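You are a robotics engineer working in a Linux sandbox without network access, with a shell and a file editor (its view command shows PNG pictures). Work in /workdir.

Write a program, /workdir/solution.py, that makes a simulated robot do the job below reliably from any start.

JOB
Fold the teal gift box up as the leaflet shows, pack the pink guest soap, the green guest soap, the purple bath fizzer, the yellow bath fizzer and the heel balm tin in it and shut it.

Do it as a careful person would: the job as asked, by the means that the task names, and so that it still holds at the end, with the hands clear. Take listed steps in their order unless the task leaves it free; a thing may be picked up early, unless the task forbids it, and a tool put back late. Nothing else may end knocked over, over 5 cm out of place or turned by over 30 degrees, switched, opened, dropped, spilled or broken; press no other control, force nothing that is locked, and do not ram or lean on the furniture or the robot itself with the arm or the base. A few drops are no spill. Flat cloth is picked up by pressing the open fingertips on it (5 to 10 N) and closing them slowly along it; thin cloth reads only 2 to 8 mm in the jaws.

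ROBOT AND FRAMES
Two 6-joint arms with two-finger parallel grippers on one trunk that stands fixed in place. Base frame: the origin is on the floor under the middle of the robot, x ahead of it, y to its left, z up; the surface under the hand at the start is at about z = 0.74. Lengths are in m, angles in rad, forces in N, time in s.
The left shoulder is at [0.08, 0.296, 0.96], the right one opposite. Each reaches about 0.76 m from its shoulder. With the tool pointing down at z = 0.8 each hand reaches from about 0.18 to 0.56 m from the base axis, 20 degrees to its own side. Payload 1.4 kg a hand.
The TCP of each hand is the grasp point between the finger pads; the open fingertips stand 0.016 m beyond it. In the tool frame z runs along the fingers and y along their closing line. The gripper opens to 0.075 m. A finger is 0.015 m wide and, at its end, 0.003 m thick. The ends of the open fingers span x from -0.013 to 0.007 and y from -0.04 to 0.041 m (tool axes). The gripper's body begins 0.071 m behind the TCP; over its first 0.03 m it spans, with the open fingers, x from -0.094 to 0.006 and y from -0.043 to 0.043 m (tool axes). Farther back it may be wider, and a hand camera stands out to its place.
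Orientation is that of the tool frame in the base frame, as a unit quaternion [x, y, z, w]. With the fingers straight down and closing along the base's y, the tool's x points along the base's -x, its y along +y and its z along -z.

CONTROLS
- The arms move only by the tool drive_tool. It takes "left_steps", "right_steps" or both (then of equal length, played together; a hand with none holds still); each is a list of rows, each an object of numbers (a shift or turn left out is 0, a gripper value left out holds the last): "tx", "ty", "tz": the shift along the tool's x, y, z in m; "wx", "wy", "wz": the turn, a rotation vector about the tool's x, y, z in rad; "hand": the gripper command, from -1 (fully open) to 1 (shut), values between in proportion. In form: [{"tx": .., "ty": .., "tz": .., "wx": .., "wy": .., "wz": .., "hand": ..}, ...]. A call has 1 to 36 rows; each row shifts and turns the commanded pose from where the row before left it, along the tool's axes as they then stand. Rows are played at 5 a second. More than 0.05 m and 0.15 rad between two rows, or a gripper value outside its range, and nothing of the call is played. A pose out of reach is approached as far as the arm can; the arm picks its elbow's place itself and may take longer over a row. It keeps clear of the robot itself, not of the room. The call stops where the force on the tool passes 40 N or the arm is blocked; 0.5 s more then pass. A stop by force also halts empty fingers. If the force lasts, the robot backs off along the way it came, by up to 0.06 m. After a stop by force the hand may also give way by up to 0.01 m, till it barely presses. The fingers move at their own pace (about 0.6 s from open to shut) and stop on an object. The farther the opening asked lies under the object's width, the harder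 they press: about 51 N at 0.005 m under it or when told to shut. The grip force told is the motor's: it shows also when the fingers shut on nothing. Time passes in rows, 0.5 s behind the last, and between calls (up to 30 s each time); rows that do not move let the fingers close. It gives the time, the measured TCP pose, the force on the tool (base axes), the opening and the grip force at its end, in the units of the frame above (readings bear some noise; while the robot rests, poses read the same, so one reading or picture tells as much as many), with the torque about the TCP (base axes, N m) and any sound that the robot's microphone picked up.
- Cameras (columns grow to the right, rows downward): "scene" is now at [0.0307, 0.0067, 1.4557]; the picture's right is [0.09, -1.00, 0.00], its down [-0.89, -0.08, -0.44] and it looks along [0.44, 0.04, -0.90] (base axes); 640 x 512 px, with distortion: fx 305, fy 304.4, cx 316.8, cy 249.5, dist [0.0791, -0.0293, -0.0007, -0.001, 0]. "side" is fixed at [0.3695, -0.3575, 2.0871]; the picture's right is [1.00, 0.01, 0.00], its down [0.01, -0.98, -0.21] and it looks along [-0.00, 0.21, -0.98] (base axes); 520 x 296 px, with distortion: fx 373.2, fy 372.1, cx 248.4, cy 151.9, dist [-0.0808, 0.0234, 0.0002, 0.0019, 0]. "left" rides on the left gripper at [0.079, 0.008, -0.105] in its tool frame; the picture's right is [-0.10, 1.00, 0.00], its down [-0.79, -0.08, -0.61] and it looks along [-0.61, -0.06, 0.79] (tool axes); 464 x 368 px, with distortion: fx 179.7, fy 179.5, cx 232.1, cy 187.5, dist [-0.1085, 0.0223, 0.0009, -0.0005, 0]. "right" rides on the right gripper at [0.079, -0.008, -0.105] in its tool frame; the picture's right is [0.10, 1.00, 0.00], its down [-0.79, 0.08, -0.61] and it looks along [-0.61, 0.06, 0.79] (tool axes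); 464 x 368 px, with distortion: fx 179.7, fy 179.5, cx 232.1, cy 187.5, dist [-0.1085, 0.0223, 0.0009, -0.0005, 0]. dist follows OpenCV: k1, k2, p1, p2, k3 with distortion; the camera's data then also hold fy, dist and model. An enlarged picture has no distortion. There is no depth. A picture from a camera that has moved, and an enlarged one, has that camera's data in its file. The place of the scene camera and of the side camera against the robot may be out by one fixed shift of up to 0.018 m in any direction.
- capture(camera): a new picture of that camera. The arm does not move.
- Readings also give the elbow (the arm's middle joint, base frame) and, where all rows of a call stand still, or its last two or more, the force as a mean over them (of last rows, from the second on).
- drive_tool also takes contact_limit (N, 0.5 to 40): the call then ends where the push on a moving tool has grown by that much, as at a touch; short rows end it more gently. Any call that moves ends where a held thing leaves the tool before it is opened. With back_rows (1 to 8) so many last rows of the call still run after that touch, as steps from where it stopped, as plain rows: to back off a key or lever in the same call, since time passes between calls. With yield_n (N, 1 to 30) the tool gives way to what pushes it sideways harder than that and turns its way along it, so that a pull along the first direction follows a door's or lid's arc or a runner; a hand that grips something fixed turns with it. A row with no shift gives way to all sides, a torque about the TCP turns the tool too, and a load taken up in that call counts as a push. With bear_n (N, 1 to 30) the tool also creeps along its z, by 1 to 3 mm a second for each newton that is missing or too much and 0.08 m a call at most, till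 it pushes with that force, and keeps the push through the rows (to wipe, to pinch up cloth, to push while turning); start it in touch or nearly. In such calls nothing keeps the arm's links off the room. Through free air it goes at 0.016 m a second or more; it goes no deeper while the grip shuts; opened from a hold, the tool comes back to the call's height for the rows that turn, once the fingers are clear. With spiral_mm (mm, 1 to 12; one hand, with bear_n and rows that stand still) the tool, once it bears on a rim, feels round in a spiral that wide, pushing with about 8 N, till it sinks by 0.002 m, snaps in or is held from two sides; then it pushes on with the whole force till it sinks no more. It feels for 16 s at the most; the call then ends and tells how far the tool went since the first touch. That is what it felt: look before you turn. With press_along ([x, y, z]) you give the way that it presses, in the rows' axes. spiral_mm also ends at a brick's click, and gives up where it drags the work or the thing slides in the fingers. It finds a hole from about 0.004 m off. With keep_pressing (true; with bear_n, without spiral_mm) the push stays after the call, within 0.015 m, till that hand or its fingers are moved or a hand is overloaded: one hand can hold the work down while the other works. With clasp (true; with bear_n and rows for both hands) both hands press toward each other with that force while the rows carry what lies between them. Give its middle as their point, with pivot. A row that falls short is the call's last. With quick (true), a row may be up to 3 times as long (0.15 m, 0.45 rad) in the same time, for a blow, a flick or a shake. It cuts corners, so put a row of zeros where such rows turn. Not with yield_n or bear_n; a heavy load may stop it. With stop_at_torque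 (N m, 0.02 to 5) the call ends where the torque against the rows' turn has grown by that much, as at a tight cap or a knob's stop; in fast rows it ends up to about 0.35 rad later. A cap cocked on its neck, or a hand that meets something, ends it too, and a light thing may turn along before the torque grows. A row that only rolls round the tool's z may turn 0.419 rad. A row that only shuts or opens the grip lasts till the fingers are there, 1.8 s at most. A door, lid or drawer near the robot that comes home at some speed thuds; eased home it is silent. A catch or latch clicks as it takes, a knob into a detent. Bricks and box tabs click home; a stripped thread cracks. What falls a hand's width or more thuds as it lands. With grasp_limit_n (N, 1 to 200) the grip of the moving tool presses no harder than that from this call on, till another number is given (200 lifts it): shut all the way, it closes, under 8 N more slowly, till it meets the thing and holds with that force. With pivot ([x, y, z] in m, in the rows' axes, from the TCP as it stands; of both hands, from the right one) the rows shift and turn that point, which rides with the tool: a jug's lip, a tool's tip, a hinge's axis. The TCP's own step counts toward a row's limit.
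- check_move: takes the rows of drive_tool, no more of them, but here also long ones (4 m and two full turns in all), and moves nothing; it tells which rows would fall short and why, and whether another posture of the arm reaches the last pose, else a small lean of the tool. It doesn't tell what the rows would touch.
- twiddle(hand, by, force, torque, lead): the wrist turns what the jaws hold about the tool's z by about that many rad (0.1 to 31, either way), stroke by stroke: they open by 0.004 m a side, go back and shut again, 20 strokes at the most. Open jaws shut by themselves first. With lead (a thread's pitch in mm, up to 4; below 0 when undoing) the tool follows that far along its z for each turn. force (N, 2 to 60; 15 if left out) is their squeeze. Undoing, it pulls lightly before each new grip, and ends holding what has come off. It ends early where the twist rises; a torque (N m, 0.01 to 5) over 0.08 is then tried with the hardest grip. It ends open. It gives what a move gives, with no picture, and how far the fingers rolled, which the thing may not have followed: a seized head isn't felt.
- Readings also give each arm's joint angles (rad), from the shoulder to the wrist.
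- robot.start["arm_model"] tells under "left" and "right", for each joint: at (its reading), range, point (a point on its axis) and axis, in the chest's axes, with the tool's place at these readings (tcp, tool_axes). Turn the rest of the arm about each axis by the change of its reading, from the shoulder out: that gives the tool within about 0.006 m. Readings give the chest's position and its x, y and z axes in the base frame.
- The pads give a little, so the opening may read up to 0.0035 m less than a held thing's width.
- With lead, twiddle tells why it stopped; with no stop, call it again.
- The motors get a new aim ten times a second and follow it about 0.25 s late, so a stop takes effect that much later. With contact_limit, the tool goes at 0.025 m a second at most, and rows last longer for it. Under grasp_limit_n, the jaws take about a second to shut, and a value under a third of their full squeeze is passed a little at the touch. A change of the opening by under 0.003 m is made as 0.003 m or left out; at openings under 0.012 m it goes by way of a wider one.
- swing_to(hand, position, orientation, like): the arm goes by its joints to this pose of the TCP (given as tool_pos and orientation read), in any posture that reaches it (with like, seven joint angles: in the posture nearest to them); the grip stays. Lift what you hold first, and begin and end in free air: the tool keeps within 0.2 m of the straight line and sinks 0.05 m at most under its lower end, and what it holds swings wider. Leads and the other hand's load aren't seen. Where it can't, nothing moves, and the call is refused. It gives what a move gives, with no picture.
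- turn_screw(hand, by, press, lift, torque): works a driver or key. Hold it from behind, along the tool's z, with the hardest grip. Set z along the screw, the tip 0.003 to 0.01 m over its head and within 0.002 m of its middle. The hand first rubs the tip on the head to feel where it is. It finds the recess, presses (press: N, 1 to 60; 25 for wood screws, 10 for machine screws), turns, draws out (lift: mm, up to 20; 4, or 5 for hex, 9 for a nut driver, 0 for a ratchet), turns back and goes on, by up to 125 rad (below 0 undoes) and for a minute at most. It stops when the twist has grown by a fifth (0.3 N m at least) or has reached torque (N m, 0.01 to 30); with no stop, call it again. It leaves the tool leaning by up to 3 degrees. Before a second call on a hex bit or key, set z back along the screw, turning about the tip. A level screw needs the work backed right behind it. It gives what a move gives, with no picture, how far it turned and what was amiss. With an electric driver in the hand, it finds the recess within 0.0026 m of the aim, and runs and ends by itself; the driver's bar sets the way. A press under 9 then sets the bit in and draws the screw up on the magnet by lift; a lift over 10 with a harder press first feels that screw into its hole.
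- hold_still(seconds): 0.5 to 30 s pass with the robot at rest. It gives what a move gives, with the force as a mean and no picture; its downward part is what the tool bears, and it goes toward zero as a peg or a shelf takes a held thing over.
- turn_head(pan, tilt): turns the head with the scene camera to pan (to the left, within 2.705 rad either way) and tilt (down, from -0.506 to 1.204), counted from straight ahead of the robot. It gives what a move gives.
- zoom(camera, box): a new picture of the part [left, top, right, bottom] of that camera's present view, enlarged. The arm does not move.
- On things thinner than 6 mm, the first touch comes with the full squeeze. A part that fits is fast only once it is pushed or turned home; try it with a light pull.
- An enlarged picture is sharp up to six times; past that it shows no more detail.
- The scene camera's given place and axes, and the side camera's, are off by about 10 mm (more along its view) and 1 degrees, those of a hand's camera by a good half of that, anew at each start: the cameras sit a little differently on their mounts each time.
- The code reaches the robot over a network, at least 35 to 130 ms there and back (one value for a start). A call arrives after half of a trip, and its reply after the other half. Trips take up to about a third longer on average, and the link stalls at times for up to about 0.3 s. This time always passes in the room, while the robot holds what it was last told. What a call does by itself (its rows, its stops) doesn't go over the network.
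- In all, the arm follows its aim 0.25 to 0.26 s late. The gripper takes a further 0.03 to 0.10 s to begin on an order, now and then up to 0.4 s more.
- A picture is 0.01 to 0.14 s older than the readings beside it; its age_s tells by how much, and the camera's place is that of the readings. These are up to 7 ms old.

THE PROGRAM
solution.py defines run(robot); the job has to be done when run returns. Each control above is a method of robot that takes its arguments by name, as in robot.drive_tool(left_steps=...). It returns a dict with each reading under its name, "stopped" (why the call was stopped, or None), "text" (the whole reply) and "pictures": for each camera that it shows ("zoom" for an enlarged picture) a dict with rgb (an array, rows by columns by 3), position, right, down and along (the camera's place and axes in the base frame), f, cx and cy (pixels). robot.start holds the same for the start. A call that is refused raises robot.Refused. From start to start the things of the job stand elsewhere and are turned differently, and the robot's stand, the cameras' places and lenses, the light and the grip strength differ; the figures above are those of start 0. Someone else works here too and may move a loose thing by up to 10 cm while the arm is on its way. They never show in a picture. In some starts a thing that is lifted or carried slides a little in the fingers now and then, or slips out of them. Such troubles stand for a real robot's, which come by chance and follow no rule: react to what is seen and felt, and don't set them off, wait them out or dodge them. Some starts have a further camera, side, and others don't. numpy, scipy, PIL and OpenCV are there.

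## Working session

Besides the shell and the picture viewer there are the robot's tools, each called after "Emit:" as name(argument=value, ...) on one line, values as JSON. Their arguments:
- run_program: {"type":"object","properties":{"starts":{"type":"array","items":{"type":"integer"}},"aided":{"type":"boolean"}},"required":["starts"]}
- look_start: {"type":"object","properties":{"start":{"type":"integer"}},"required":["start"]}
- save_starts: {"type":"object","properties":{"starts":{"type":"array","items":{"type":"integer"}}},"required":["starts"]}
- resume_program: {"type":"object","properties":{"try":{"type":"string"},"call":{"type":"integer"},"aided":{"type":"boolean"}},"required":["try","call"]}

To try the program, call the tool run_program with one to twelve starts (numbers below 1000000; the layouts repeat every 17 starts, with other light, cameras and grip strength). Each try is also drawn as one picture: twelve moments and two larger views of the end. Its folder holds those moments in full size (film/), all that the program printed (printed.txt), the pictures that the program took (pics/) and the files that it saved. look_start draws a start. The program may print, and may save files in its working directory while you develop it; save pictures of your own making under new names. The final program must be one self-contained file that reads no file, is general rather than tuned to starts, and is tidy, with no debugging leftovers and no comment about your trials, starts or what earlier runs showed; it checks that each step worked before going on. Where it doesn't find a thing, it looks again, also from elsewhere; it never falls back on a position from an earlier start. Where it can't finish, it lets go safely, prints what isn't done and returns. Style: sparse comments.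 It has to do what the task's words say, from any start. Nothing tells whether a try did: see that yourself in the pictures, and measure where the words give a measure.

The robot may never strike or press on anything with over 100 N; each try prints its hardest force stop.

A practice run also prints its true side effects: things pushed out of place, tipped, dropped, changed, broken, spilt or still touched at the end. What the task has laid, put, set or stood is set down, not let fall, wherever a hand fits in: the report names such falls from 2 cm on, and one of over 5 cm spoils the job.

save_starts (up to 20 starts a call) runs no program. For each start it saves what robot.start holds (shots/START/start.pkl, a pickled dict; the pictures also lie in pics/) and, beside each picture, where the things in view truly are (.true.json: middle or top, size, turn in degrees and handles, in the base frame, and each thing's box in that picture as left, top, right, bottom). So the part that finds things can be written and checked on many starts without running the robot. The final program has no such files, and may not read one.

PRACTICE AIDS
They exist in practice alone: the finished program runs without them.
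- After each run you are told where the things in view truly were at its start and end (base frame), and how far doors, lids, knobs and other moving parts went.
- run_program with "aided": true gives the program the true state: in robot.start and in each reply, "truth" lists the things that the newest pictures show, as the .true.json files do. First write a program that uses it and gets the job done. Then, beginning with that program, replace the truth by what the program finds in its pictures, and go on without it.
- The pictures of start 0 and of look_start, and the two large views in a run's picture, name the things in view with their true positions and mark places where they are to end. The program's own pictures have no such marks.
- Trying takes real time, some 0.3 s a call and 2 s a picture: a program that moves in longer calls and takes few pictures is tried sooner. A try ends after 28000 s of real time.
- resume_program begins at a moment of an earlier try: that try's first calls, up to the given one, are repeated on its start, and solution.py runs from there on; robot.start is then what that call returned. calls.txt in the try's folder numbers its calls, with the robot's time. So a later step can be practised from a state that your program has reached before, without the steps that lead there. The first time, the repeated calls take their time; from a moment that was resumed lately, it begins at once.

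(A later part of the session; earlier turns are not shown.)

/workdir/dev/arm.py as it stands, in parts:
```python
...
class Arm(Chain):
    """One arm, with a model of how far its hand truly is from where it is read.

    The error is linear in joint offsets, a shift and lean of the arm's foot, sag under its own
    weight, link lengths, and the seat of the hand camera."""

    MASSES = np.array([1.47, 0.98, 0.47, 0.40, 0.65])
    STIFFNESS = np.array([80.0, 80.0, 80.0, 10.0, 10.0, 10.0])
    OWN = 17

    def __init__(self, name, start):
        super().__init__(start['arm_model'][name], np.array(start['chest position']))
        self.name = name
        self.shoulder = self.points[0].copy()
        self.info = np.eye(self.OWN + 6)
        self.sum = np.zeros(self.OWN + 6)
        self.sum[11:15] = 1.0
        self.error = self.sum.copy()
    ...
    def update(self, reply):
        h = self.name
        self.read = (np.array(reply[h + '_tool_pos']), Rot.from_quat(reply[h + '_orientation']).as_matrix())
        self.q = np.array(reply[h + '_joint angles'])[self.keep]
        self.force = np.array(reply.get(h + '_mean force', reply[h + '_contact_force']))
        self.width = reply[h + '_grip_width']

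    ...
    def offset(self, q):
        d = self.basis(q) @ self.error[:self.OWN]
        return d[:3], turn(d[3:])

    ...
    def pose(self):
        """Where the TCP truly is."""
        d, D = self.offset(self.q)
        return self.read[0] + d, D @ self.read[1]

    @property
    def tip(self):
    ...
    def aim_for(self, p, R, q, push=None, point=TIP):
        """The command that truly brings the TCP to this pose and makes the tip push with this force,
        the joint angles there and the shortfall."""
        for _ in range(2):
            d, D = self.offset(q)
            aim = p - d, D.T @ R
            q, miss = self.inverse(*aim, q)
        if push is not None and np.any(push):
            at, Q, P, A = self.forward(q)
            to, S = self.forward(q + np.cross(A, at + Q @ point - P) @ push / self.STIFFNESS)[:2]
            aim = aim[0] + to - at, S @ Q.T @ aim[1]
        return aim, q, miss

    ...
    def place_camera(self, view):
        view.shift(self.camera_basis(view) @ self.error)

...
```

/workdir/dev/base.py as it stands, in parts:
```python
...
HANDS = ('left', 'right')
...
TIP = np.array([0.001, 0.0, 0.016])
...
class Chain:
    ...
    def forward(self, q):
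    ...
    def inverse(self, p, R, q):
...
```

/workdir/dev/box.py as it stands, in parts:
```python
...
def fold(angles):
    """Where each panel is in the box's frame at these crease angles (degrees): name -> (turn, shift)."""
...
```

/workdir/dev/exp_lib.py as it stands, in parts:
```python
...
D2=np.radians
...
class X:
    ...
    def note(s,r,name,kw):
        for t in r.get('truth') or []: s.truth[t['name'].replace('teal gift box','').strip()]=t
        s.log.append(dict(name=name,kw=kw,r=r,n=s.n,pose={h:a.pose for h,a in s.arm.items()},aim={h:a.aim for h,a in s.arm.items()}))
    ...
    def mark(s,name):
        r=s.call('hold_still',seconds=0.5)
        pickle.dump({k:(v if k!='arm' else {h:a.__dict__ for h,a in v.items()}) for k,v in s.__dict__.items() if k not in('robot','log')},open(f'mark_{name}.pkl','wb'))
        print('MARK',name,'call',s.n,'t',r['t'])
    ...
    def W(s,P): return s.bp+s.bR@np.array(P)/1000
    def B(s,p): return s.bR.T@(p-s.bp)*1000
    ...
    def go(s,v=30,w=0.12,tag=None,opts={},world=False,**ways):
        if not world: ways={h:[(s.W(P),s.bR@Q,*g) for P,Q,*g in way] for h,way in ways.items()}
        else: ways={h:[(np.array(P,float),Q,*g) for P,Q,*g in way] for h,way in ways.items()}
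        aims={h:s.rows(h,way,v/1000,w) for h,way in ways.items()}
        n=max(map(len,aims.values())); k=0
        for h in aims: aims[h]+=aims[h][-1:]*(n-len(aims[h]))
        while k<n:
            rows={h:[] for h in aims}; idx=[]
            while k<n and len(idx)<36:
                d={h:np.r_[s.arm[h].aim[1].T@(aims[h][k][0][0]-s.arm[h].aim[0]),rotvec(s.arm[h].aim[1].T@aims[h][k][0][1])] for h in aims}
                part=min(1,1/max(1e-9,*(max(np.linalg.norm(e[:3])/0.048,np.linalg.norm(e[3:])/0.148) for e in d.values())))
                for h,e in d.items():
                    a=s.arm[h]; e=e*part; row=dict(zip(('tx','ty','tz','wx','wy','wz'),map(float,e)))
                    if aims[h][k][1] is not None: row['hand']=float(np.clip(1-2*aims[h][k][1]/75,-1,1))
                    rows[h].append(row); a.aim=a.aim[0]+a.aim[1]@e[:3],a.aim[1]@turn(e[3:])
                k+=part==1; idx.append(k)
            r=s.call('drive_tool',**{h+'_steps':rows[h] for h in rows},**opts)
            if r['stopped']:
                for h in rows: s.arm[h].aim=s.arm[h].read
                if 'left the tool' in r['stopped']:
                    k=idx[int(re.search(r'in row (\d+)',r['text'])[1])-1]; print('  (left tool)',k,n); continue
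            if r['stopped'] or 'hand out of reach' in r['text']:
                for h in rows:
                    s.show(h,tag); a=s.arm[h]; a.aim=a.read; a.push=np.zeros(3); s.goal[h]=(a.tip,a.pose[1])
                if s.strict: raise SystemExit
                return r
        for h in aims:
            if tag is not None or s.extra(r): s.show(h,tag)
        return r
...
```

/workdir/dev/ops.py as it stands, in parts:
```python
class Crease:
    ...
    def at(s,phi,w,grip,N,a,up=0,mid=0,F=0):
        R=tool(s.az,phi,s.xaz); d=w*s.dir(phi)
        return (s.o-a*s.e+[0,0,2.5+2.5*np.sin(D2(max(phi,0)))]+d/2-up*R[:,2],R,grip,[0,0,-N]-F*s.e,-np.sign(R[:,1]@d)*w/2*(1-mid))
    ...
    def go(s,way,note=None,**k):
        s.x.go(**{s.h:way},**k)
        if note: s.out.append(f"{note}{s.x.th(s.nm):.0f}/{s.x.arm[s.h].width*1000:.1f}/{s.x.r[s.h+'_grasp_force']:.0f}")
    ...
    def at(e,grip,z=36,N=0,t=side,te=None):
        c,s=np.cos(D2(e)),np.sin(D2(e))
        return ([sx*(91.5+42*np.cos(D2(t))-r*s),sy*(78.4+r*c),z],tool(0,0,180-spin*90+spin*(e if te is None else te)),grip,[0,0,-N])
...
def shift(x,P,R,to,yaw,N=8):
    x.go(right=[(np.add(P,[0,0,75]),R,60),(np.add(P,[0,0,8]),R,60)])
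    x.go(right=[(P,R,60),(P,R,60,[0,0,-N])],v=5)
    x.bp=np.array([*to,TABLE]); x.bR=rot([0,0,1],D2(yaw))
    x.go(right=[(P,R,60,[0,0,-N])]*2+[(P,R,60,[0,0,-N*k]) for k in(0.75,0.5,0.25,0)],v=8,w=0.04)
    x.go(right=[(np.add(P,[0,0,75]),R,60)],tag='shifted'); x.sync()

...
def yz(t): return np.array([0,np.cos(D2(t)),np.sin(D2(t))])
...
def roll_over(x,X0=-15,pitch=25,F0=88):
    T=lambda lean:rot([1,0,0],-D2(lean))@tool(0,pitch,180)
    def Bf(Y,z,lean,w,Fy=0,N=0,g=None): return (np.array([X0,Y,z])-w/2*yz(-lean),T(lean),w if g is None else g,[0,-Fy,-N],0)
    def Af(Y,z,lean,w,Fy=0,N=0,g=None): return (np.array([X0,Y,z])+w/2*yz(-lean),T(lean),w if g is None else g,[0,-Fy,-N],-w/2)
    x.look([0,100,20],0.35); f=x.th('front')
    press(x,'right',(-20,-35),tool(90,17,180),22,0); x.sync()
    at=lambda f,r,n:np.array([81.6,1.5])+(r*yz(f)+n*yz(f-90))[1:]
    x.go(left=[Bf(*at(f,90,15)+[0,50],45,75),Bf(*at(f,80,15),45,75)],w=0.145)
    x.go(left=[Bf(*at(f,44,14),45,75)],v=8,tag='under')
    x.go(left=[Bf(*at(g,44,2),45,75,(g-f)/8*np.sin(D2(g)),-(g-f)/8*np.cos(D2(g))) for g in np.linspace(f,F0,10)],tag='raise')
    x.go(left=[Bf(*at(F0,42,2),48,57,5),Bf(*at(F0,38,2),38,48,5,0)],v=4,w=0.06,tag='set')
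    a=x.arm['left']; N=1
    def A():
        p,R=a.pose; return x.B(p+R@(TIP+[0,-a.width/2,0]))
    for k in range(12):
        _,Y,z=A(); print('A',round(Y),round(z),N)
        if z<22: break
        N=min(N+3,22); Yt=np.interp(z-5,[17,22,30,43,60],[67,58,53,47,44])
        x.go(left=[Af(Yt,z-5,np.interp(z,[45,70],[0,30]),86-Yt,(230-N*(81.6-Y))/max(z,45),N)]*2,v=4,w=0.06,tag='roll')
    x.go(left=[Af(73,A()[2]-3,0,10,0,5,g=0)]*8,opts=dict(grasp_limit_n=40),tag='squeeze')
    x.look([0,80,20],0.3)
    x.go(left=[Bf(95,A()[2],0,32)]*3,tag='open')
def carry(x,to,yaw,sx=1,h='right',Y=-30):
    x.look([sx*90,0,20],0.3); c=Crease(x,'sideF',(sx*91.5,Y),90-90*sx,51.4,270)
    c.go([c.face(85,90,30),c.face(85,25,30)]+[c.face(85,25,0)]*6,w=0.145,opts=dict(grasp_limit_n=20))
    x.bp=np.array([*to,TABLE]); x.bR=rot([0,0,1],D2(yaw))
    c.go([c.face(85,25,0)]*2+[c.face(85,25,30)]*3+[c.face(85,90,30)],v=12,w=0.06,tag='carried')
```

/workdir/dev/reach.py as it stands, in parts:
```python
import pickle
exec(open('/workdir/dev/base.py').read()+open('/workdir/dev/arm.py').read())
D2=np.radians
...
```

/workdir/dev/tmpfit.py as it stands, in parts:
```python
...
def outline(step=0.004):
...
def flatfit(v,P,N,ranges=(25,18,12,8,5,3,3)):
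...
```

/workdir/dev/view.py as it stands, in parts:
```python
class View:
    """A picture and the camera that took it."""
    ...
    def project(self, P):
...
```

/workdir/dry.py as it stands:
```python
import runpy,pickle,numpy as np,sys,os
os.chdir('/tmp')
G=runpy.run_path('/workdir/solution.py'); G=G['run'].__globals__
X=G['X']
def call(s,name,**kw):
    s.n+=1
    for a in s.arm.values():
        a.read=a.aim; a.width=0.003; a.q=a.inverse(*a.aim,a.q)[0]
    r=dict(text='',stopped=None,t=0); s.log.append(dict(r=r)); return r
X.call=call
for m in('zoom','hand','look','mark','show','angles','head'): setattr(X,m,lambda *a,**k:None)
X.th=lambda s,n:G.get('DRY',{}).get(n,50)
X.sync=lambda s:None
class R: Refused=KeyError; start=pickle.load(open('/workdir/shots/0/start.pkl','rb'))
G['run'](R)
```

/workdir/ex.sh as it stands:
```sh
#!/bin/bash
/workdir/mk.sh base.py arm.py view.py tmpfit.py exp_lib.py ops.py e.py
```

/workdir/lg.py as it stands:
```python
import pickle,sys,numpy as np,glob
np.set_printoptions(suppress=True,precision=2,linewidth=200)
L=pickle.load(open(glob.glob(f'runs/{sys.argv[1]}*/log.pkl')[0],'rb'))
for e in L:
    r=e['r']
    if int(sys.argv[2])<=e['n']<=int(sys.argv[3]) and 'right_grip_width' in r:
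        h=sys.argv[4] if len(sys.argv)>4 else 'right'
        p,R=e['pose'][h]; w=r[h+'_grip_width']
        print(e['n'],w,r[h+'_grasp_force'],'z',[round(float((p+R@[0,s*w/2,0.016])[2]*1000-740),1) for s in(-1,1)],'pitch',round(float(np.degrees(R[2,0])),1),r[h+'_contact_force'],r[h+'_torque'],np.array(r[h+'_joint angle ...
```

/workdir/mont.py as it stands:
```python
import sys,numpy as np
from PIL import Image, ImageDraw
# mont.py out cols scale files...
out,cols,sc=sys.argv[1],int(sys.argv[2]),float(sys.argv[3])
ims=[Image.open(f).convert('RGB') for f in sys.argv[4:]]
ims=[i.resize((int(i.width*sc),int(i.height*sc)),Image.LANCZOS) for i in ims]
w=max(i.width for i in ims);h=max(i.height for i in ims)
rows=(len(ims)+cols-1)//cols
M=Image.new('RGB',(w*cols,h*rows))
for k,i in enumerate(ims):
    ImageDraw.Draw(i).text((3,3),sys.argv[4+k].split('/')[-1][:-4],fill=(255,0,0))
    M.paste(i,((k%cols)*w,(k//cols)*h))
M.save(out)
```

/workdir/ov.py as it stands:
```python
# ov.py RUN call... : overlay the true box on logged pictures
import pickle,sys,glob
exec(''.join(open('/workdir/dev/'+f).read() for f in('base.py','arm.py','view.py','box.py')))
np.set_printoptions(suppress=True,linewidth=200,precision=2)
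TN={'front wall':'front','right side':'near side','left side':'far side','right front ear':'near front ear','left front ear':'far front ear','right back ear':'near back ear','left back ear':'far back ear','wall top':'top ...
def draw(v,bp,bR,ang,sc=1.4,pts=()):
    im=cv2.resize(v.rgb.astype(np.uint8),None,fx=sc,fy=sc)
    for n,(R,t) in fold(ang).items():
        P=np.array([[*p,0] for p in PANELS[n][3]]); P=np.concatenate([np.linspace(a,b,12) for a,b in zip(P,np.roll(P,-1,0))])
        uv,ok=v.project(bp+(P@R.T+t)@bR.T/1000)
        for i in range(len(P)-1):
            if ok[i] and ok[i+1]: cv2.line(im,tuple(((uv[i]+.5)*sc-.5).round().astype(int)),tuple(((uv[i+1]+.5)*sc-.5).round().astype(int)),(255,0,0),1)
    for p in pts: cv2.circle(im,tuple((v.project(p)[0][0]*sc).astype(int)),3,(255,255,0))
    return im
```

```bash
cd /workdir; cat > /tmp/c.py <<'E'
exec(open('/workdir/ov.py').read()+open('/workdir/dev/tmpfit.py').read())
M=pickle.load(open('runs/006_start0/mark_cal.pkl','rb')); L=pickle.load(open('runs/045_start0/log.pkl','rb'))
arms={}
for h in HANDS:
    a=Arm.__new__(Arm); a.__dict__.update(M['arm'][h]); arms[h]=a
P,N=outline(); P=P@M['bR'].T+M['bp']+[0,0,0.003]; N=N@M['bR'].T
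out=[]
for e in L:
    r=e['r']
    if 'left_tool_pos' in r:
        for a in arms.values(): a.update(r)
    if e['name']!='capture': continue
    h=e['kw']['camera']; a=arms[h]; v=View(r['pictures'][h]); a.place_camera(v); pre=v.moved.copy()
    y,cov,n,res=flatfit(v,P,N); d=y-pre
    p,R,Pj,A=a.forward(a.q); J=np.vstack([np.cross(A,v.p-Pj).T,A.T])
    qc=a.inverse(*e['aim'][h],a.q)[0]; qm=a.inverse(*a.read,a.q)[0]
    tip=a.tip+d[:3]+np.cross(d[3:],a.tip-v.p)
    print(e['n'],h[0],n,round(res,1),'tau',((qc-qm)*a.STIFFNESS).round(1),'dq',(np.linalg.solve(J,d)*1000).round().astype(int),'dtip',((tip-a.tip)*1000).round().astype(int),'z',round(tip[2]*1000-740,1))
    out.append((h,a.q.copy(),qc-qm,J,d,cov))
pickle.dump(out,open('/tmp/flex.pkl','wb'))
E
python /tmp/c.py
```

```text
36 r 135 0.1 tau [-0.2  0.8 -0.9  0.1 -0.  -0.1] dq [-1  1 -4  7 -1 -2] dtip [0 0 0] z 15.8
38 r 125 0.1 tau [-0.2  1.8 -0.1 -0.1  0.1 -0. ] dq [ 0  0 -4  8 -1 -2] dtip [0 0 1] z 5.0
40 r 126 0.1 tau [-0.1  2.9  0.8 -0.2  0.1 -0. ] dq [ 2 -2 -5 10 -2 -2] dtip [0 1 1] z 4.9
42 r 124 0.1 tau [ 0.1  4.4  1.7 -0.4  0.2  0. ] dq [ 1 -5 -4 10 -3 -2] dtip [0 1 2] z 5.0
44 r 125 0.1 tau [ 0.   6.2  3.1 -0.6  0.3 -0. ] dq [ 1 -7 -6 15 -4 -2] dtip [0 1 3] z 4.9
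46 r 125 0.1 tau [-0.3  5.5  0.9 -1.8  0.6  0. ] dq [ 3 -6 -4 15 -6 -1] dtip [-1  2  3] z 4.8
48 r 125 0.1 tau [0.4 7.2 4.7 0.5 0.1 0. ] dq [ -5  -8 -11   3   1  -3] dtip [ 6 -1  4] z 4.7
50 r 125 0.1 tau [ 1.2  5.9  2.4 -1.  -0.4  0.2] dq [-6 -6 -4 13  4 -5] dtip [ 0 -3  3] z 4.6
52 r 125 0.1 tau [-0.9  6.4  3.8 -0.2  1.1 -0.2] dq [ 4 -8 -8 11 -7  0] dtip [2 3 4] z 5.0
54 r 124 0.1 tau [ 0.   2.6  1.3 -0.3  0.2  0. ] dq [-5 -1 -5  9 -4 -4] dtip [ 0 -1  1] z 4.9
57 r 176 0.1 tau [-0.3  0.3  0.3  0.  -0.   0. ] dq [ 1  2  4 -9  3  4] dtip [0 0 0] z 29.1
59 r 138 0.1 tau [-0.2  2.7  0.7  0.2 -0.2  0.1] dq [ 3 -1  3 -6  5  3] dtip [0 0 1] z 16.3
61 r 138 0.1 tau [-0.4  4.   1.7  0.8 -0.4  0.2] dq [ 2 -4  2 -5  8  2] dtip [ 1 -1  2] z 16.6
63 r 138 0.1 tau [-0.3  5.4  3.   1.4 -0.7  0.3] dq [  4  -6   2 -13  10   1] dtip [3 0 4] z 16.2
65 r 137 0.1 tau [-0.   6.8  4.3  2.2 -1.   0.5] dq [  4 -16  -6 -13  12   1] dtip [ 9 -1  8] z 15.5
67 r 136 0.1 tau [-0.3  6.5  2.8  1.1 -1.1  0.3] dq [  1 -10   2  -9  12   1] dtip [ 3 -2  4] z 16.2
69 r 137 0.1 tau [-0.   7.5  6.7  3.3 -1.   0.7] dq [  5 -18  -7 -17  12  -1] dtip [11 -1 10] z 15.3
71 r 136 0.1 tau [ 1.4  6.7  4.3  2.  -1.8  0.6] dq [ -3 -20  -5 -12  15  -1] dtip [ 9 -4  9] z 16.0
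73 r 135 0.1 tau [-1.1  6.8  5.   2.3 -0.2  0.4] dq [  8 -18  -5 -15   5   3] dtip [10  2  9] z 15.5
75 r 137 0.1 tau [-0.2  3.9  1.8  0.7 -0.4  0.2] dq [ 5 -4  2 -6  9  3] dtip [1 0 2] z 16.3
78 r 128 0.2 tau [ 0.   0.6 -0.3  0.1 -0.   0.1] dq [ 0 -3  5 -2  7  8] dtip [-1 -1  0] z 27.9
80 r 128 0.2 tau [ 0.1  2.3  0.8 -0.1  0.2 -0. ] dq [-3 -5  4  1  2  6] dtip [ 0 -1  1] z 18.0
82 r 128 0.2 tau [ 0.3  3.9  1.5  0.   0.5 -0.1] dq [-1 -6  4  1 -2  7] dtip [0 0 2] z 17.4
84 r 128 0.2 tau [ 0.1  5.9  2.5  0.1  1.  -0.2] dq [ -3 -10   6  -1  -3   8] dtip [0 0 3] z 17.5
86 r 128 0.2 tau [ 0.   8.1  4.3  0.2  1.5 -0.4] dq [ -2 -13   5  -2  -4  10] dtip [1 1 4] z 16.9
88 r 128 0.2 tau [-0.6  7.1  2.6 -0.9  1.9 -0.5] dq [  3 -13   6   2  -9  10] dtip [-1  3  4] z 17.0
90 r 128 0.2 tau [ 1.   8.9  5.8  1.3  1.2 -0.3] dq [ -4 -15  -1 -10   0   9] dtip [6 0 6] z 17.0
92 r 128 0.1 tau [ 1.4  7.9  3.1 -0.2  0.9 -0.2] dq [ -5 -14   6   2  -2   8] dtip [ 1 -1  4] z 17.6
94 r 129 0.2 tau [-0.9  8.2  4.9  0.6  2.2 -0.6] dq [  3 -14  -2  -6  -7  11] dtip [4 4 6] z 17.0
96 r 128 0.2 tau [ 0.3  4.1  1.2  0.   0.6 -0.1] dq [ 0 -6  3  1 -1  8] dtip [0 0 2] z 17.7
100 l 156 0.1 tau [-0.   0.5  0.3 -0.1  0.  -0.1] dq [  1 -10  19 -17  -2  -8] dtip [-1  0  0] z 18.0
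102 l 153 0.1 tau [-0.1  3.2  1.1 -0.  -0.1 -0. ] dq [  1 -10  18 -18   0  -8] dtip [0 0 1] z 7.6
104 l 153 0.1 tau [-0.2  5.3  2.7  0.2 -0.2 -0. ] dq [ -1 -10  13 -15   1  -6] dtip [1 0 2] z 7.8
106 l 153 0.1 tau [-0.1  7.8  4.6  0.4 -0.3 -0. ] dq [  1 -13  16 -20   4  -6] dtip [ 1 -1  3] z 7.5
108 l 153 0.1 tau [-0.1 11.7  5.9  0.8 -0.5  0. ] dq [  1 -14   8 -23   5  -5] dtip [ 4 -4  5] z 7.5
110 l 153 0.1 tau [-1.5 10.7  5.4 -0.1  0.1  0. ] dq [  3 -17  19 -20  -2  -8] dtip [ 0 -2  4] z 7.6
112 l 153 0.1 tau [ 1.1 12.1  7.9  1.6 -1.   0. ] dq [ -5 -15   8 -29   7  -5] dtip [ 7 -3  6] z 7.4
114 l 153 0.1 tau [-1.7 12.5  6.9  1.7  0.2 -0.2] dq [  4 -13   4 -25  -3  -1] dtip [ 3 -8  6] z 7.5
116 l 153 0.1 tau [ 1.4 11.1  4.9  0.  -1.1  0.2] dq [ -5 -14  14 -16   9  -8] dtip [4 2 3] z 7.7
118 l 153 0.1 tau [ 0.   5.3  2.9  0.2 -0.1 -0. ] dq [  2 -11  18 -20   3  -8] dtip [0 0 1] z 7.8
121 l 143 0.1 tau [ 0.2  1.  -0.5  0.   0.1 -0. ] dq [  2 -11  22 -19   1  -5] dtip [-1  0  0] z 21.6
123 l 144 0.1 tau [ 0.1  3.3  0.8 -0.  -0.1  0. ] dq [  0 -11  19 -18   1  -7] dtip [0 0 1] z 11.0
125 l 143 0.1 tau [ 0.   5.2  2.9  0.1 -0.2  0. ] dq [ -1 -13  21 -20   4  -8] dtip [1 1 1] z 11.1
127 l 143 0.1 tau [-0.   7.9  4.5  0.3 -0.4  0. ] dq [ -1 -13  17 -20   6  -6] dtip [2 0 2] z 10.9
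129 l 143 0.1 tau [ 0.  11.5  6.2  0.5 -0.6 -0. ] dq [  0 -17  13 -25   7  -6] dtip [ 4 -3  5] z 11.0
131 l 144 0.1 tau [-1.3 11.2  4.4 -0.2 -0.1  0.1] dq [  4 -18  21 -20   1  -7] dtip [-1 -2  3] z 10.7
133 l 143 0.1 tau [ 1.5 12.3  7.4  1.4 -1.2 -0.1] dq [ -4 -17  13 -32  10  -2] dtip [ 7 -3  5] z 10.4
135 l 143 0.1 tau [-1.4 12.1  7.7  1.3  0.  -0.2] dq [  4 -16  10 -28  -1  -1] dtip [ 3 -7  5] z 10.7
137 l 144 0.1 tau [ 1.7 11.2  4.6 -0.2 -1.2  0.2] dq [ -4 -14  15 -16  10  -7] dtip [4 2 3] z 10.7
139 l 144 0.1 tau [ 0.1  5.2  2.9  0.1 -0.2  0. ] dq [ -1 -12  17 -17   3  -5] dtip [1 0 2] z 11.0
142 l 247 0.1 tau [-0.2  0.4  0.   0.  -0.  -0.1] dq [-2  3  3 -2 -4 -5] dtip [-1  1 -1] z 15.2
144 l 247 0.1 tau [-0.   2.6  1.5 -0.2  0.5 -0.1] dq [-2  1  2 -2 -8 -4] dtip [0 0 0] z 5.4
146 l 245 0.1 tau [ 0.1  4.7  2.4 -0.1  1.  -0.3] dq [ -2  -1   2  -3 -14  -3] dtip [ 0 -1  1] z 5.3
148 l 244 0.1 tau [ 0.   6.8  4.3 -0.   1.7 -0.4] dq [ -2  -2   1  -3 -17  -2] dtip [ 0 -1  3] z 5.2
150 l 245 0.1 tau [-0.1 10.4  5.2  0.2  2.7 -0.6] dq [ -6  -4  -5  -4 -21   0] dtip [ 3 -2  5] z 5.2
152 l 246 0.1 tau [-1.1  9.7  3.2 -0.6  3.1 -0.6] dq [  0  -4   3  -2 -23  -2] dtip [-2 -2  4] z 5.1
154 l 242 0.1 tau [ 1.1 11.6  6.4  1.1  2.3 -0.6] dq [ -9  -3  -8 -12 -20   0] dtip [ 6 -2  5] z 5.2
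156 l 242 0.1 tau [-1.4 10.6  6.4  0.5  3.2 -0.8] dq [  1  -4  -1 -11 -23   2] dtip [ 1 -5  5] z 4.9
158 l 241 0.1 tau [ 1.8  9.9  4.7 -0.1  2.3 -0.4] dq [ -9  -3   0  -2 -19  -2] dtip [2 0 3] z 5.3
160 l 242 0.1 tau [ 0.2  4.4  1.9  0.1  1.2 -0.3] dq [ -6   0   1  -2 -14  -3] dtip [1 1 1] z 5.4
```

```bash
cd /workdir; cat > /tmp/c.py <<'E'
exec(open('/workdir/ov.py').read())
from scipy.optimize import least_squares
M=pickle.load(open('runs/043_start0/mark_roll.pkl','rb')); L0=pickle.load(open('runs/043_start0/log.pkl','rb')); L=pickle.load(open('runs/044_start0/log.pkl','rb'))
for e in L0:
    r=e['r']
    if 'left_tool_pos' in r and 190<e['n']<205: print(e['n'],r['left_tool_pos'],r['left_orientation'],r['left_joint angles'],r['left_torque'])
r=[e for e in L0 if e['n']==201][0]['r']
a=Arm.__new__(Arm); a.__dict__.update(M['arm']['left']); a.update(r)
v=View(L[0]['r']['pictures']['zoom']); print(a.read[1].T@(v.given[0]-a.read[0])*1000, L[0]['r']['text'][:600]); print(a.offset(a.q)[0]*1000)
E
python /tmp/c.py
```

```text
191 [0.387, -0.1287, 0.8096] [-0.074, 0.923, -0.328, 0.184] [0.815, 0.733, 0.0, 1.773, -0.129, 1.456, 1.019] [0.23, 0.06, 0.1]
192 [0.3862, -0.128, 0.8092] [-0.06, 0.947, -0.25, 0.195] [0.853, 0.752, 0.0, 1.63, 0.117, 1.574, 0.977] [-0.07, 0.03, -0.01]
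193 [0.3871, -0.1269, 0.8074] [-0.058, 0.951, -0.237, 0.192] [0.853, 0.763, 0.0, 1.602, 0.155, 1.583, 0.97] [-0.15, 0.01, 0.04]
194 [0.3869, -0.1248, 0.8062] [-0.052, 0.957, -0.212, 0.192] [0.862, 0.778, 0.0, 1.553, 0.23, 1.616, 0.956] [-0.27, 0.06, -0.02]
195 [0.3868, -0.1238, 0.8048] [-0.045, 0.962, -0.183, 0.195] [0.873, 0.801, 0.0, 1.492, 0.312, 1.655, 0.944] [-0.45, 0.03, -0.03]
196 [0.3858, -0.122, 0.8033] [-0.039, 0.97, -0.146, 0.193] [0.888, 0.838, 0.0, 1.403, 0.429, 1.702, 0.935] [-0.51, 0.06, -0.04]
197 [0.385, -0.1214, 0.8032] [-0.028, 0.974, -0.107, 0.195] [0.906, 0.88, 0.0, 1.3, 0.55, 1.756, 0.925] [-0.62, 0.07, -0.07]
198 [0.3844, -0.1206, 0.7988] [-0.022, 0.978, -0.078, 0.194] [0.918, 0.925, 0.0, 1.222, 0.632, 1.789, 0.922] [-0.67, 0.04, 0.0]
199 [0.3843, -0.1224, 0.8017] [-0.009, 0.98, -0.022, 0.198] [0.944, 1.023, 0.0, 1.005, 0.838, 1.866, 0.92] [-0.62, 0.03, -0.03]
200 [0.3841, -0.122, 0.8005] [-0.007, 0.98, -0.017, 0.196] [0.944, 1.035, 0.0, 0.984, 0.855, 1.869, 0.92] [-0.72, 0.05, 0.01]
201 [0.3841, -0.1222, 0.8004] [-0.004, 0.98, -0.004, 0.2] [0.953, 1.059, 0.0, 0.939, 0.895, 1.892, 0.92] [-0.77, -0.02, 0.04]
202 [0.3841, -0.1232, 0.8] [0.001, 0.98, 0.001, 0.199] [0.955, 1.079, 0.0, 0.902, 0.922, 1.897, 0.915] [-0.72, 0.03, 0.04]
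203 [0.3843, -0.1233, 0.8] [0.003, 0.98, 0.01, 0.201] [0.96, 1.1, 0.0, 0.862, 0.955, 1.911, 0.915] [-0.69, 0.01, -0.01]
204 [0.3875, -0.1206, 0.8085] [-0.001, 0.977, -0.005, 0.211] [0.951, 1.035, 0.0, 0.958, 0.883, 1.908, 0.908] [-0.22, 0.08, 0.05]
[  78.04    6.58 -105.04] 1.75 times; it has an f, cx and cy of its own
[-2.57  2.93  0.25]
```

```bash
cd /workdir; cat >> /tmp/c.py <<'E'
T=dict(M['truth']); T.update({t['name'].replace('teal gift box','').strip():t for t in r['truth']})
ang={TN[k]:t['now'] for k,t in T.items() if k in TN}; ang['far side']=ang['near side']; print(ang)
F=fold(ang); W=lambda n,p:M['bp']+M['bR']@(F[n][0]@np.array(p,float)+F[n][1])/1000
pts=np.array([W('inner',(-86,190.1,-1.5)),W('inner',(-66,193.1,-1.5)),W('inner',(89,139.4,-1.5)),W('inner',(-89,139.4,-1.5)),W('base',(90,-77,1.5))])
uv=np.array([(97,14),(129,92),(359,337),(360,3),(95,255)])/1.4
a.place_camera(v); pre=v.moved.copy()
def f(d):
    v.shift(pre+d); return (v.project(pts)[0]-uv).ravel()
s=least_squares(f,np.zeros(6),x_scale=.01); d=s.x; f(d)
p,R,Pj,A=a.forward(a.q); J=np.vstack([np.cross(A,v.p-Pj).T,A.T])
print(s.fun,d*1000,np.linalg.solve(J,d)*1000,(d[:3]+np.cross(d[3:],a.tip-v.p))*1000)
E
python /tmp/c.py | tail -2
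```

```text
{'front': 92.3, 'near side': 81.1, 'near front ear': 104.2, 'top': 4.8, 'inner': 92.5, 'back': 0.0, 'near back ear': 79.3, 'far side': 81.1, 'far front ear': 103.5, 'flap': 78.7, 'lid': -0.0, 'far wing': 79.7, 'near wing': 79.2, 'far back ear': 76.2}
[-0.2  -1.7   0.33  1.87 -1.18 -0.67  0.05  0.21  0.94  0.53] [ -0.08 -11.5   11.98 -18.94 -17.15   9.87] [ 12.58  14.01 -80.18  47.79   8.44  22.15] [  1.48 -12.07  13.96]
```

```bash
cd /workdir
python - <<'E'
s=open('dev/ops.py').read()
i=s.index("    x.go(left=[Bf(*at(F0,42,2)"); j=s.index("def carry")
s=s[:i]+'''    def span(f,s,rb,Fy,N,bite=0,ra=38):
        t=max(0,s-125)+np.interp(s,[90,125],[0,8]); B=at(f,rb,1.5)
        A=at(f,50.8,0)+(7*yz(f+t)+ra*yz(f+s)+1.5*yz(f+s-90))[1:]
        d=B-A; lean=max(0,np.degrees(np.arctan2(-d[1],d[0]))); w=d@yz(-lean)[1:]
        return Bf(*B,lean,w,Fy,N,w-bite)
    x.go(left=[Bf(*at(F0,44,2),45,56,4),span(F0,78,44,4,0),span(F0,84,43,2,3)],v=4,w=0.06,tag='set')
    x.go(left=[span(F0,86,rb,1.5,4,-2) for rb in (38,32,26,20)],v=4,w=0.08,tag='low')
    x.call('zoom',camera='left',box=[110,90,354,284])
    for ss in ((88,92,96,100),(105,110,115,120),(125,130,135,140),(145,150,155,160),(165,170,175,180)):
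        x.go(left=[span(np.interp(s,[125,160],[F0,90]),s,20,4,4,3) for s in ss],v=3,w=0.06,tag='roll')
        x.call('zoom',camera='left',box=[110,90,354,284])
    x.go(left=[Bf(83,18,0,10,3,6,0)]*5,tag='squeeze')
    x.call('zoom',camera='left',box=[110,90,354,284]); x.mark('sq')
    x.go(left=[Bf(88,22,0,20)]*3,tag='open')
'''+s[j:]
s=s.replace('F0=88','F0=81')
open('dev/ops.py','w').write(s)
E
cat > dev/e.py <<'E'
RESUME='035_start0/mark_front.pkl'
DRY=dict(front=44)
def main(x):
    x.smooth=True; roll_over(x); x.smooth=False; x.mark('roll')
E
./ex.sh; python dry.py | grep '!!'
```

```text
(no output)
```

Emit:
resume_program(try="035_start0", call=184, aided=true)

```text
start 0: the program ran to its end; ended at 523 s after 24 calls; force stops 0; side effects: gift box inner is still touched; picture: runs/046_start0/film.png
truly, at the start (base frame, m): teal gift box middle [0.372, -0.137, 0.741], turned 171.0 degrees; pink guest soap middle [0.31, 0.22, 0.753], turned -87.0 degrees; teal gift box inside top [0.372, -0.139, 0.743], turned 171.0 degrees; green guest soap middle [0.392, 0.138, 0.753], turned -87.0 degrees; purple bath fizzer middle [0.31, 0.138, 0.753], turned -90.0 degrees; yellow bath fizzer middle [0.392, 0.22, 0.753], turned -90.0 degrees; heel balm tin middle [0.472, 0.18, 0.753], turned -90.0 degrees; teal gift box front wall middle [0.389, -0.031, 0.741], turned to -0.0 degrees (shut 90.0, open 0.0); teal gift box right side middle [0.256, -0.118, 0.741], turned to 0.0 degrees (shut 90.0, open 0.0); teal gift box right front ear middle [0.273, -0.012, 0.741], turned to -0.0 degrees (shut 90.0, open 0.0); teal gift box wall top middle [0.393, -0.003, 0.741], turned to -0.0 degrees (shut 90.0, open 0.0); teal gift box inner wall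 middle [0.398, 0.026, 0.741], turned to -0.0 degrees (shut 90.0, open 0.0); teal gift box back wall middle [0.355, -0.243, 0.741], turned to -0.0 degrees (shut 90.0, open 0.0); teal gift box right back ear middle [0.239, -0.224, 0.741], turned to 0.0 degrees (shut 90.0, open 0.0); teal gift box left side middle [0.488, -0.156, 0.741], turned to 0.0 degrees (shut 90.0, open 0.0); teal gift box left front ear middle [0.504, -0.049, 0.741], turned to -0.0 degrees (shut 90.0, open 0.0)
truly, at the end (base frame, m): teal gift box middle [0.406, -0.253, 0.743], turned 177.0 degrees; pink guest soap middle [0.31, 0.22, 0.753], turned -87.0 degrees; teal gift box inside top [0.406, -0.255, 0.744], turned 177.0 degrees; green guest soap middle [0.392, 0.138, 0.753], turned -87.0 degrees; purple bath fizzer middle [0.31, 0.138, 0.753], turned -90.0 degrees; yellow bath fizzer middle [0.392, 0.22, 0.753], turned -90.0 degrees; heel balm tin middle [0.472, 0.18, 0.753], turned -90.0 degrees; teal gift box wall top middle [0.411, -0.168, 0.796], turned to 4.4 degrees (shut 90.0, open 0.0); teal gift box inner wall middle [0.409, -0.193, 0.793], turned to 104.1 degrees (shut 90.0, open 0.0); teal gift box front wall middle [0.41, -0.17, 0.767], turned to 86.7 degrees (shut 90.0, open 0.0); teal gift box right front ear middle [0.344, -0.171, 0.771], turned to 88.9 degrees (shut 90.0, open 0.0); teal gift box right side middle [0.311, -0.248, 0.768], turned to 81.6 degrees (shut 90.0, open 0.0); teal gift box right back ear middle [0.334, -0.333, 0.773], turned to 79.1 degrees (shut 90.0, open 0.0); teal gift box left side middle [0.501, -0.258, 0.768], turned to 81.6 degrees (shut 90.0, open 0.0); teal gift box back wall middle [0.401, -0.36, 0.743], turned to -1.1 degrees (shut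 90.0, open 0.0); teal gift box left back ear middle [0.47, -0.341, 0.773], turned to 76.0 degrees (shut 90.0, open 0.0)
truly, parts that move: teal gift box front wall turns from 90 (shut) to 0 (open) degrees: -0 at the start, -0 to 91.5 on the way, 86.7 at the end; teal gift box right side turns from 90 (shut) to 0 (open) degrees: 0 at the start, 0 to 86.8 on the way, 81.6 at the end; teal gift box right front ear turns from 90 (shut) to 0 (open) degrees: -0 at the start, -0 to 114.8 on the way, 88.9 at the end; teal gift box wall top turns from 90 (shut) to 0 (open) degrees: -0 at the start, -4.9 to 4.4 on the way, 4.4 at the end; teal gift box inner wall turns from 90 (shut) to 0 (open) degrees: -0 at the start, -0 to 108.6 on the way, 104.1 at the end; teal gift box back wall turns from 90 (shut) to 0 (open) degrees: -0 at the start, -1.1 to -0 on the way, -1.1 at the end; teal gift box right back ear turns from 90 (shut) to 0 (open) degrees: 0 at the start, 0 to 79.4 on the way, 79.1 at the end; teal gift box left side turns from 90 (shut) to 0 (open) degrees: 0 at the start, 0 to 84.3 on the way, 81.6 at the end
       [405 -200 -2 t0] 
#189 under l -17,97,49 e=-2,1,1 F=-2,2,3 w=75.0/0 [405 -197 -2 t0]  
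#190 raise l -17,61,71 e=-2,-3,0 F=-2,6,-1 w=75.0/0 [405 -197 -2 t0] front=85 earFF=88 earFN=88 
#191 set l -17,70,59 e=-2,-2,2 F=-2,1,4 w=44.4/1 [405 -197 -2 t0] front=89 earFN=91 
#192 low l -18,71,43 e=-3,1,-2 F=-0,1,4 w=59.3/1 [405 -197 -2 t0] front=86 inner=84 earFN=89 
#194 roll l -15,68,44 e=-0,-1,4 F=-2,7,6 w=48.1/8 [405 -198 -2 t0] front=91 inner=89 earFF=95 earFN=95 sideN=78 
  (left tool) 4 4
#196 roll l -8,66,56 e=7,-4,22 F=1,0,0 w=38.6/0 [406 -210 -3 t0] front=79 earFF=87 earFN=87 stopped in row 4 (left hand): the held thing left the tool; the commanded pose is now the measured one
  (left tool) 7 7
#198 roll l -5,35,60 e=10,-35,33 F=1,0,0 w=27.6/0 [406 -253 -3 t0] front=71 inner=96 sideF=81 earFN=85 top=3 stopped in row 7 (left hand): the held thing left the tool; the commanded pose is now the measured one
#200 roll l -7,24,58 e=8,-49,36 F=-3,4,9 w=20.2/11 [406 -253 -3 t0] front=86 inner=100 earFF=99 earFN=108 sideN=83 top=2 
#202 roll l -5,24,59 e=10,-55,38 F=0,0,9 w=12.9/37 [406 -253 -3 t0] front=92 inner=105 earFF=105 sideF=84 earFN=115 sideN=86 top=-3 
#204 squeeze l -5,25,58 e=10,-53,40 F=-0,-0,13 w=11.5/51 [406 -253 -3 t0] inner=108 top=-5 
MARK sq call 206 t 519.9
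#207 open l -4,35,59 e=11,-43,37 F=0,-4,7 w=21.6/1 [406 -253 -3 t1] front=87 inner=104 earFF=89 sideF=82 earFN=89 sideN=82 top=4 
MARK roll call 208 t 522.7
```

```bash
cd /workdir; ls runs/046_start0/pics/*.png | tail -7 | head -3 | xargs python mont.py /tmp/a.png 3 1; python lg.py 046 190 198 left
```

```text
190 0.075 0.3 z [98.3, 45.0] pitch -17.3 [-1.8, 6.2, -1.3] [0.03, -0.03, -0.02] [ 0.79  0.71  0.    1.86 -0.29  1.39  1.06]
191 0.0444 0.8 z [72.8, 46.2] pitch -18.8 [-1.5, 1.3, 4.4] [-0.03, 0.02, 0.05] [ 0.81  0.72  0.    1.77 -0.09  1.48  1.  ]
192 0.0593 1.3 z [67.4, 18.7] pitch -13.5 [-0.1, 1.1, 3.6] [0.0, 0.02, -0.02] [ 0.74  0.83  0.    1.98 -0.66  1.28  1.15]
194 0.0481 7.7 z [63.0, 26.0] pitch -14.7 [-1.5, 6.9, 5.8] [0.02, -0.02, -0.05] [ 0.76  0.8   0.    1.92 -0.49  1.31  1.1 ]
196 0.0386 0.0 z [68.9, 43.2] pitch -18.0 [1.0, 0.4, 0.3] [-0.02, 0.02, -0.04] [ 0.78  0.76  0.    1.79 -0.22  1.41  1.02]
198 0.0276 0.0 z [67.5, 53.7] pitch -23.8 [0.9, 0.3, 0.2] [-0.05, -0.02, -0.01] [0.89 0.82 0.   1.51 0.11 1.62 0.96]
```

View /tmp/a.png

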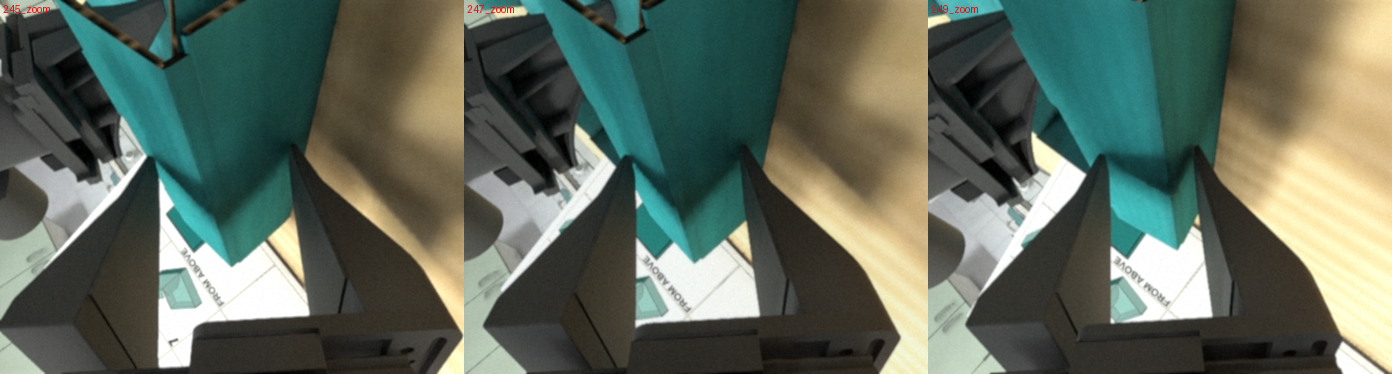

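```bash
cd /workdir; python lg.py 046 192 200 right | cut -c1-90; cat > hist.py <<'E'
import pickle,sys,glob
last=None
for run in sys.argv[2:]:
  for e in pickle.load(open(glob.glob(f'runs/{run}*/log.pkl')[0],'rb')):
    for t in e['r'].get('truth') or []:
        if t['name'].endswith('box '+sys.argv[1]) and (last is None or abs(t['now']-last)>0.6): print(f"{run}#{e['n']}:{t['now']}",end=' '); last=t['now']
print()
E
python hist.py 'right side' 032 034 035;  python hist.py 'left side' 032 034 035
```

```text
192 0.0 27.1 z [1.1, 1.1] pitch -0.3 [0.8, -1.0, 22.8] [0.04, 0.09, -0.01] [0.04 0.64 0.  
194 0.0 26.9 z [1.1, 1.1] pitch -0.3 [1.4, -1.7, 23.5] [0.01, 0.06, 0.0] [0.04 0.64 0.   1
196 0.0 0.0 z [7.0, 7.0] pitch -0.2 [0.5, -1.4, -0.7] [0.05, 0.03, -0.01] [0.04 0.62 0.   
198 0.0 0.1 z [7.4, 7.4] pitch -0.1 [0.2, -1.0, 0.3] [0.02, 0.02, -0.01] [0.03 0.62 0.   1
200 0.0 0.1 z [7.1, 7.1] pitch -0.1 [1.2, 0.5, -0.1] [0.03, -0.02, -0.02] [0.03 0.62 0.   
032#42:0.0 032#72:8.3 032#76:60.1 032#77:29.3 032#79:30.8 032#80:83.5 032#81:43.3 032#83:75.3 032#84:135.1 032#86:78.6 032#95:89.6 032#96:92.6 032#98:78.8 032#107:90.1 032#108:91.2 032#110:79.1 034#113:84.1 034#114:79.1 035#177:78.2 035#181:76.1 035#190:75.3 035#192:76.1 035#193:76.9 035#194:77.7 035#197:78.8 
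032#42:0.0 032#57:38.3 032#58:16.5 032#60:21.4 032#61:79.1 032#62:40.6 032#64:79.4 032#65:136.8 032#66:137.5 032#67:80.0 032#89:90.0 032#92:80.2 032#101:90.0 032#102:92.0 032#104:80.4 034#170:79.8 035#177:79.1 035#181:77.1 035#186:84.3 035#187:83.2 
```

```bash
cd /workdir
python - <<'E'
s=open('dev/arm.py').read()
s=s.replace('''    OWN = 17
''','''    FLEX = np.array([0.0025, 0.0011, 0.0014, 0.005, 0.006, 0.003])
    OWN = 17
    strain = np.zeros(6)
''')
s=s.replace('''        d, D = self.offset(self.q)
        return self.read[0] + d, D @ self.read[1]
''','''        d, D = self.offset(self.q)
        (at, Q), (to, S) = self.forward(self.q)[:2], self.forward(self.q - self.strain)[:2]
        return self.read[0] + d + to - at, S @ Q.T @ D @ self.read[1]
''')
s=s.replace('''        if push is not None and np.any(push):
            at, Q, P, A = self.forward(q)
            to, S = self.forward(q + np.cross(A, at + Q @ point - P) @ push / self.STIFFNESS)[:2]
''','''        self.strain = np.zeros(6)
        if push is not None and np.any(push):
            at, Q, P, A = self.forward(q)
            torque = np.cross(A, at + Q @ point - P) @ push
            self.strain = torque * self.FLEX
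            to, S = self.forward(q + torque / self.STIFFNESS + self.strain)[:2]
''')
open('dev/arm.py','w').write(s)
s=open('dev/exp_lib.py').read()
s=s.replace('''                for h in rows: s.arm[h].aim=s.arm[h].read
''','''                for h in HANDS:
                    if h not in aims: aims[h]=[(s.arm[h].aim,None)]*n
                    s.arm[h].aim=s.arm[h].read
''')
open('dev/exp_lib.py','w').write(s)
s=open('dev/ops.py').read()
i=s.index("    x.go(left=[span(F0,86,rb"); j=s.index("    x.go(left=[Bf(83,18,0")
s=s[:i]+'''    a=x.arm['left']; N=3
    def A():
        p,R=a.pose; return x.B(p+R@(TIP+[0,-a.width/2,0]))
    for k in range(10):
        _,Y,z=A(); print('A',round(Y),round(z),N)
        if z<36: break
        N=min(N+3,21); Yt=np.interp(z-5,[30,43,60],[55,50,48]); lean=np.interp(z,[35,65],[22,35])
        x.go(left=[Af(Yt,z-5,lean,(93-Yt)/np.cos(D2(lean)),(60-N*(81.6-Y))/max(z,45),N)]*2,v=4,w=0.06,tag='press')
    x.call('zoom',camera='left',box=[110,90,354,284]); x.mark('p1')
    for Y,z,lean,w,Fy,N in((57,31,17,28,-2,12),(63,24,10,20,0,10),(70,20,4,13,0,8)):
        x.go(left=[Af(Y,z,lean,w,Fy,N,w-3)],v=2,w=0.06,tag='roll')
        x.call('zoom',camera='left',box=[110,90,354,284])
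'''+s[j:]
s=s.replace('F0=81','F0=79')
open('dev/ops.py','w').write(s)
E
./ex.sh; python dry.py | grep '!!'
```

```text
(no output)
```

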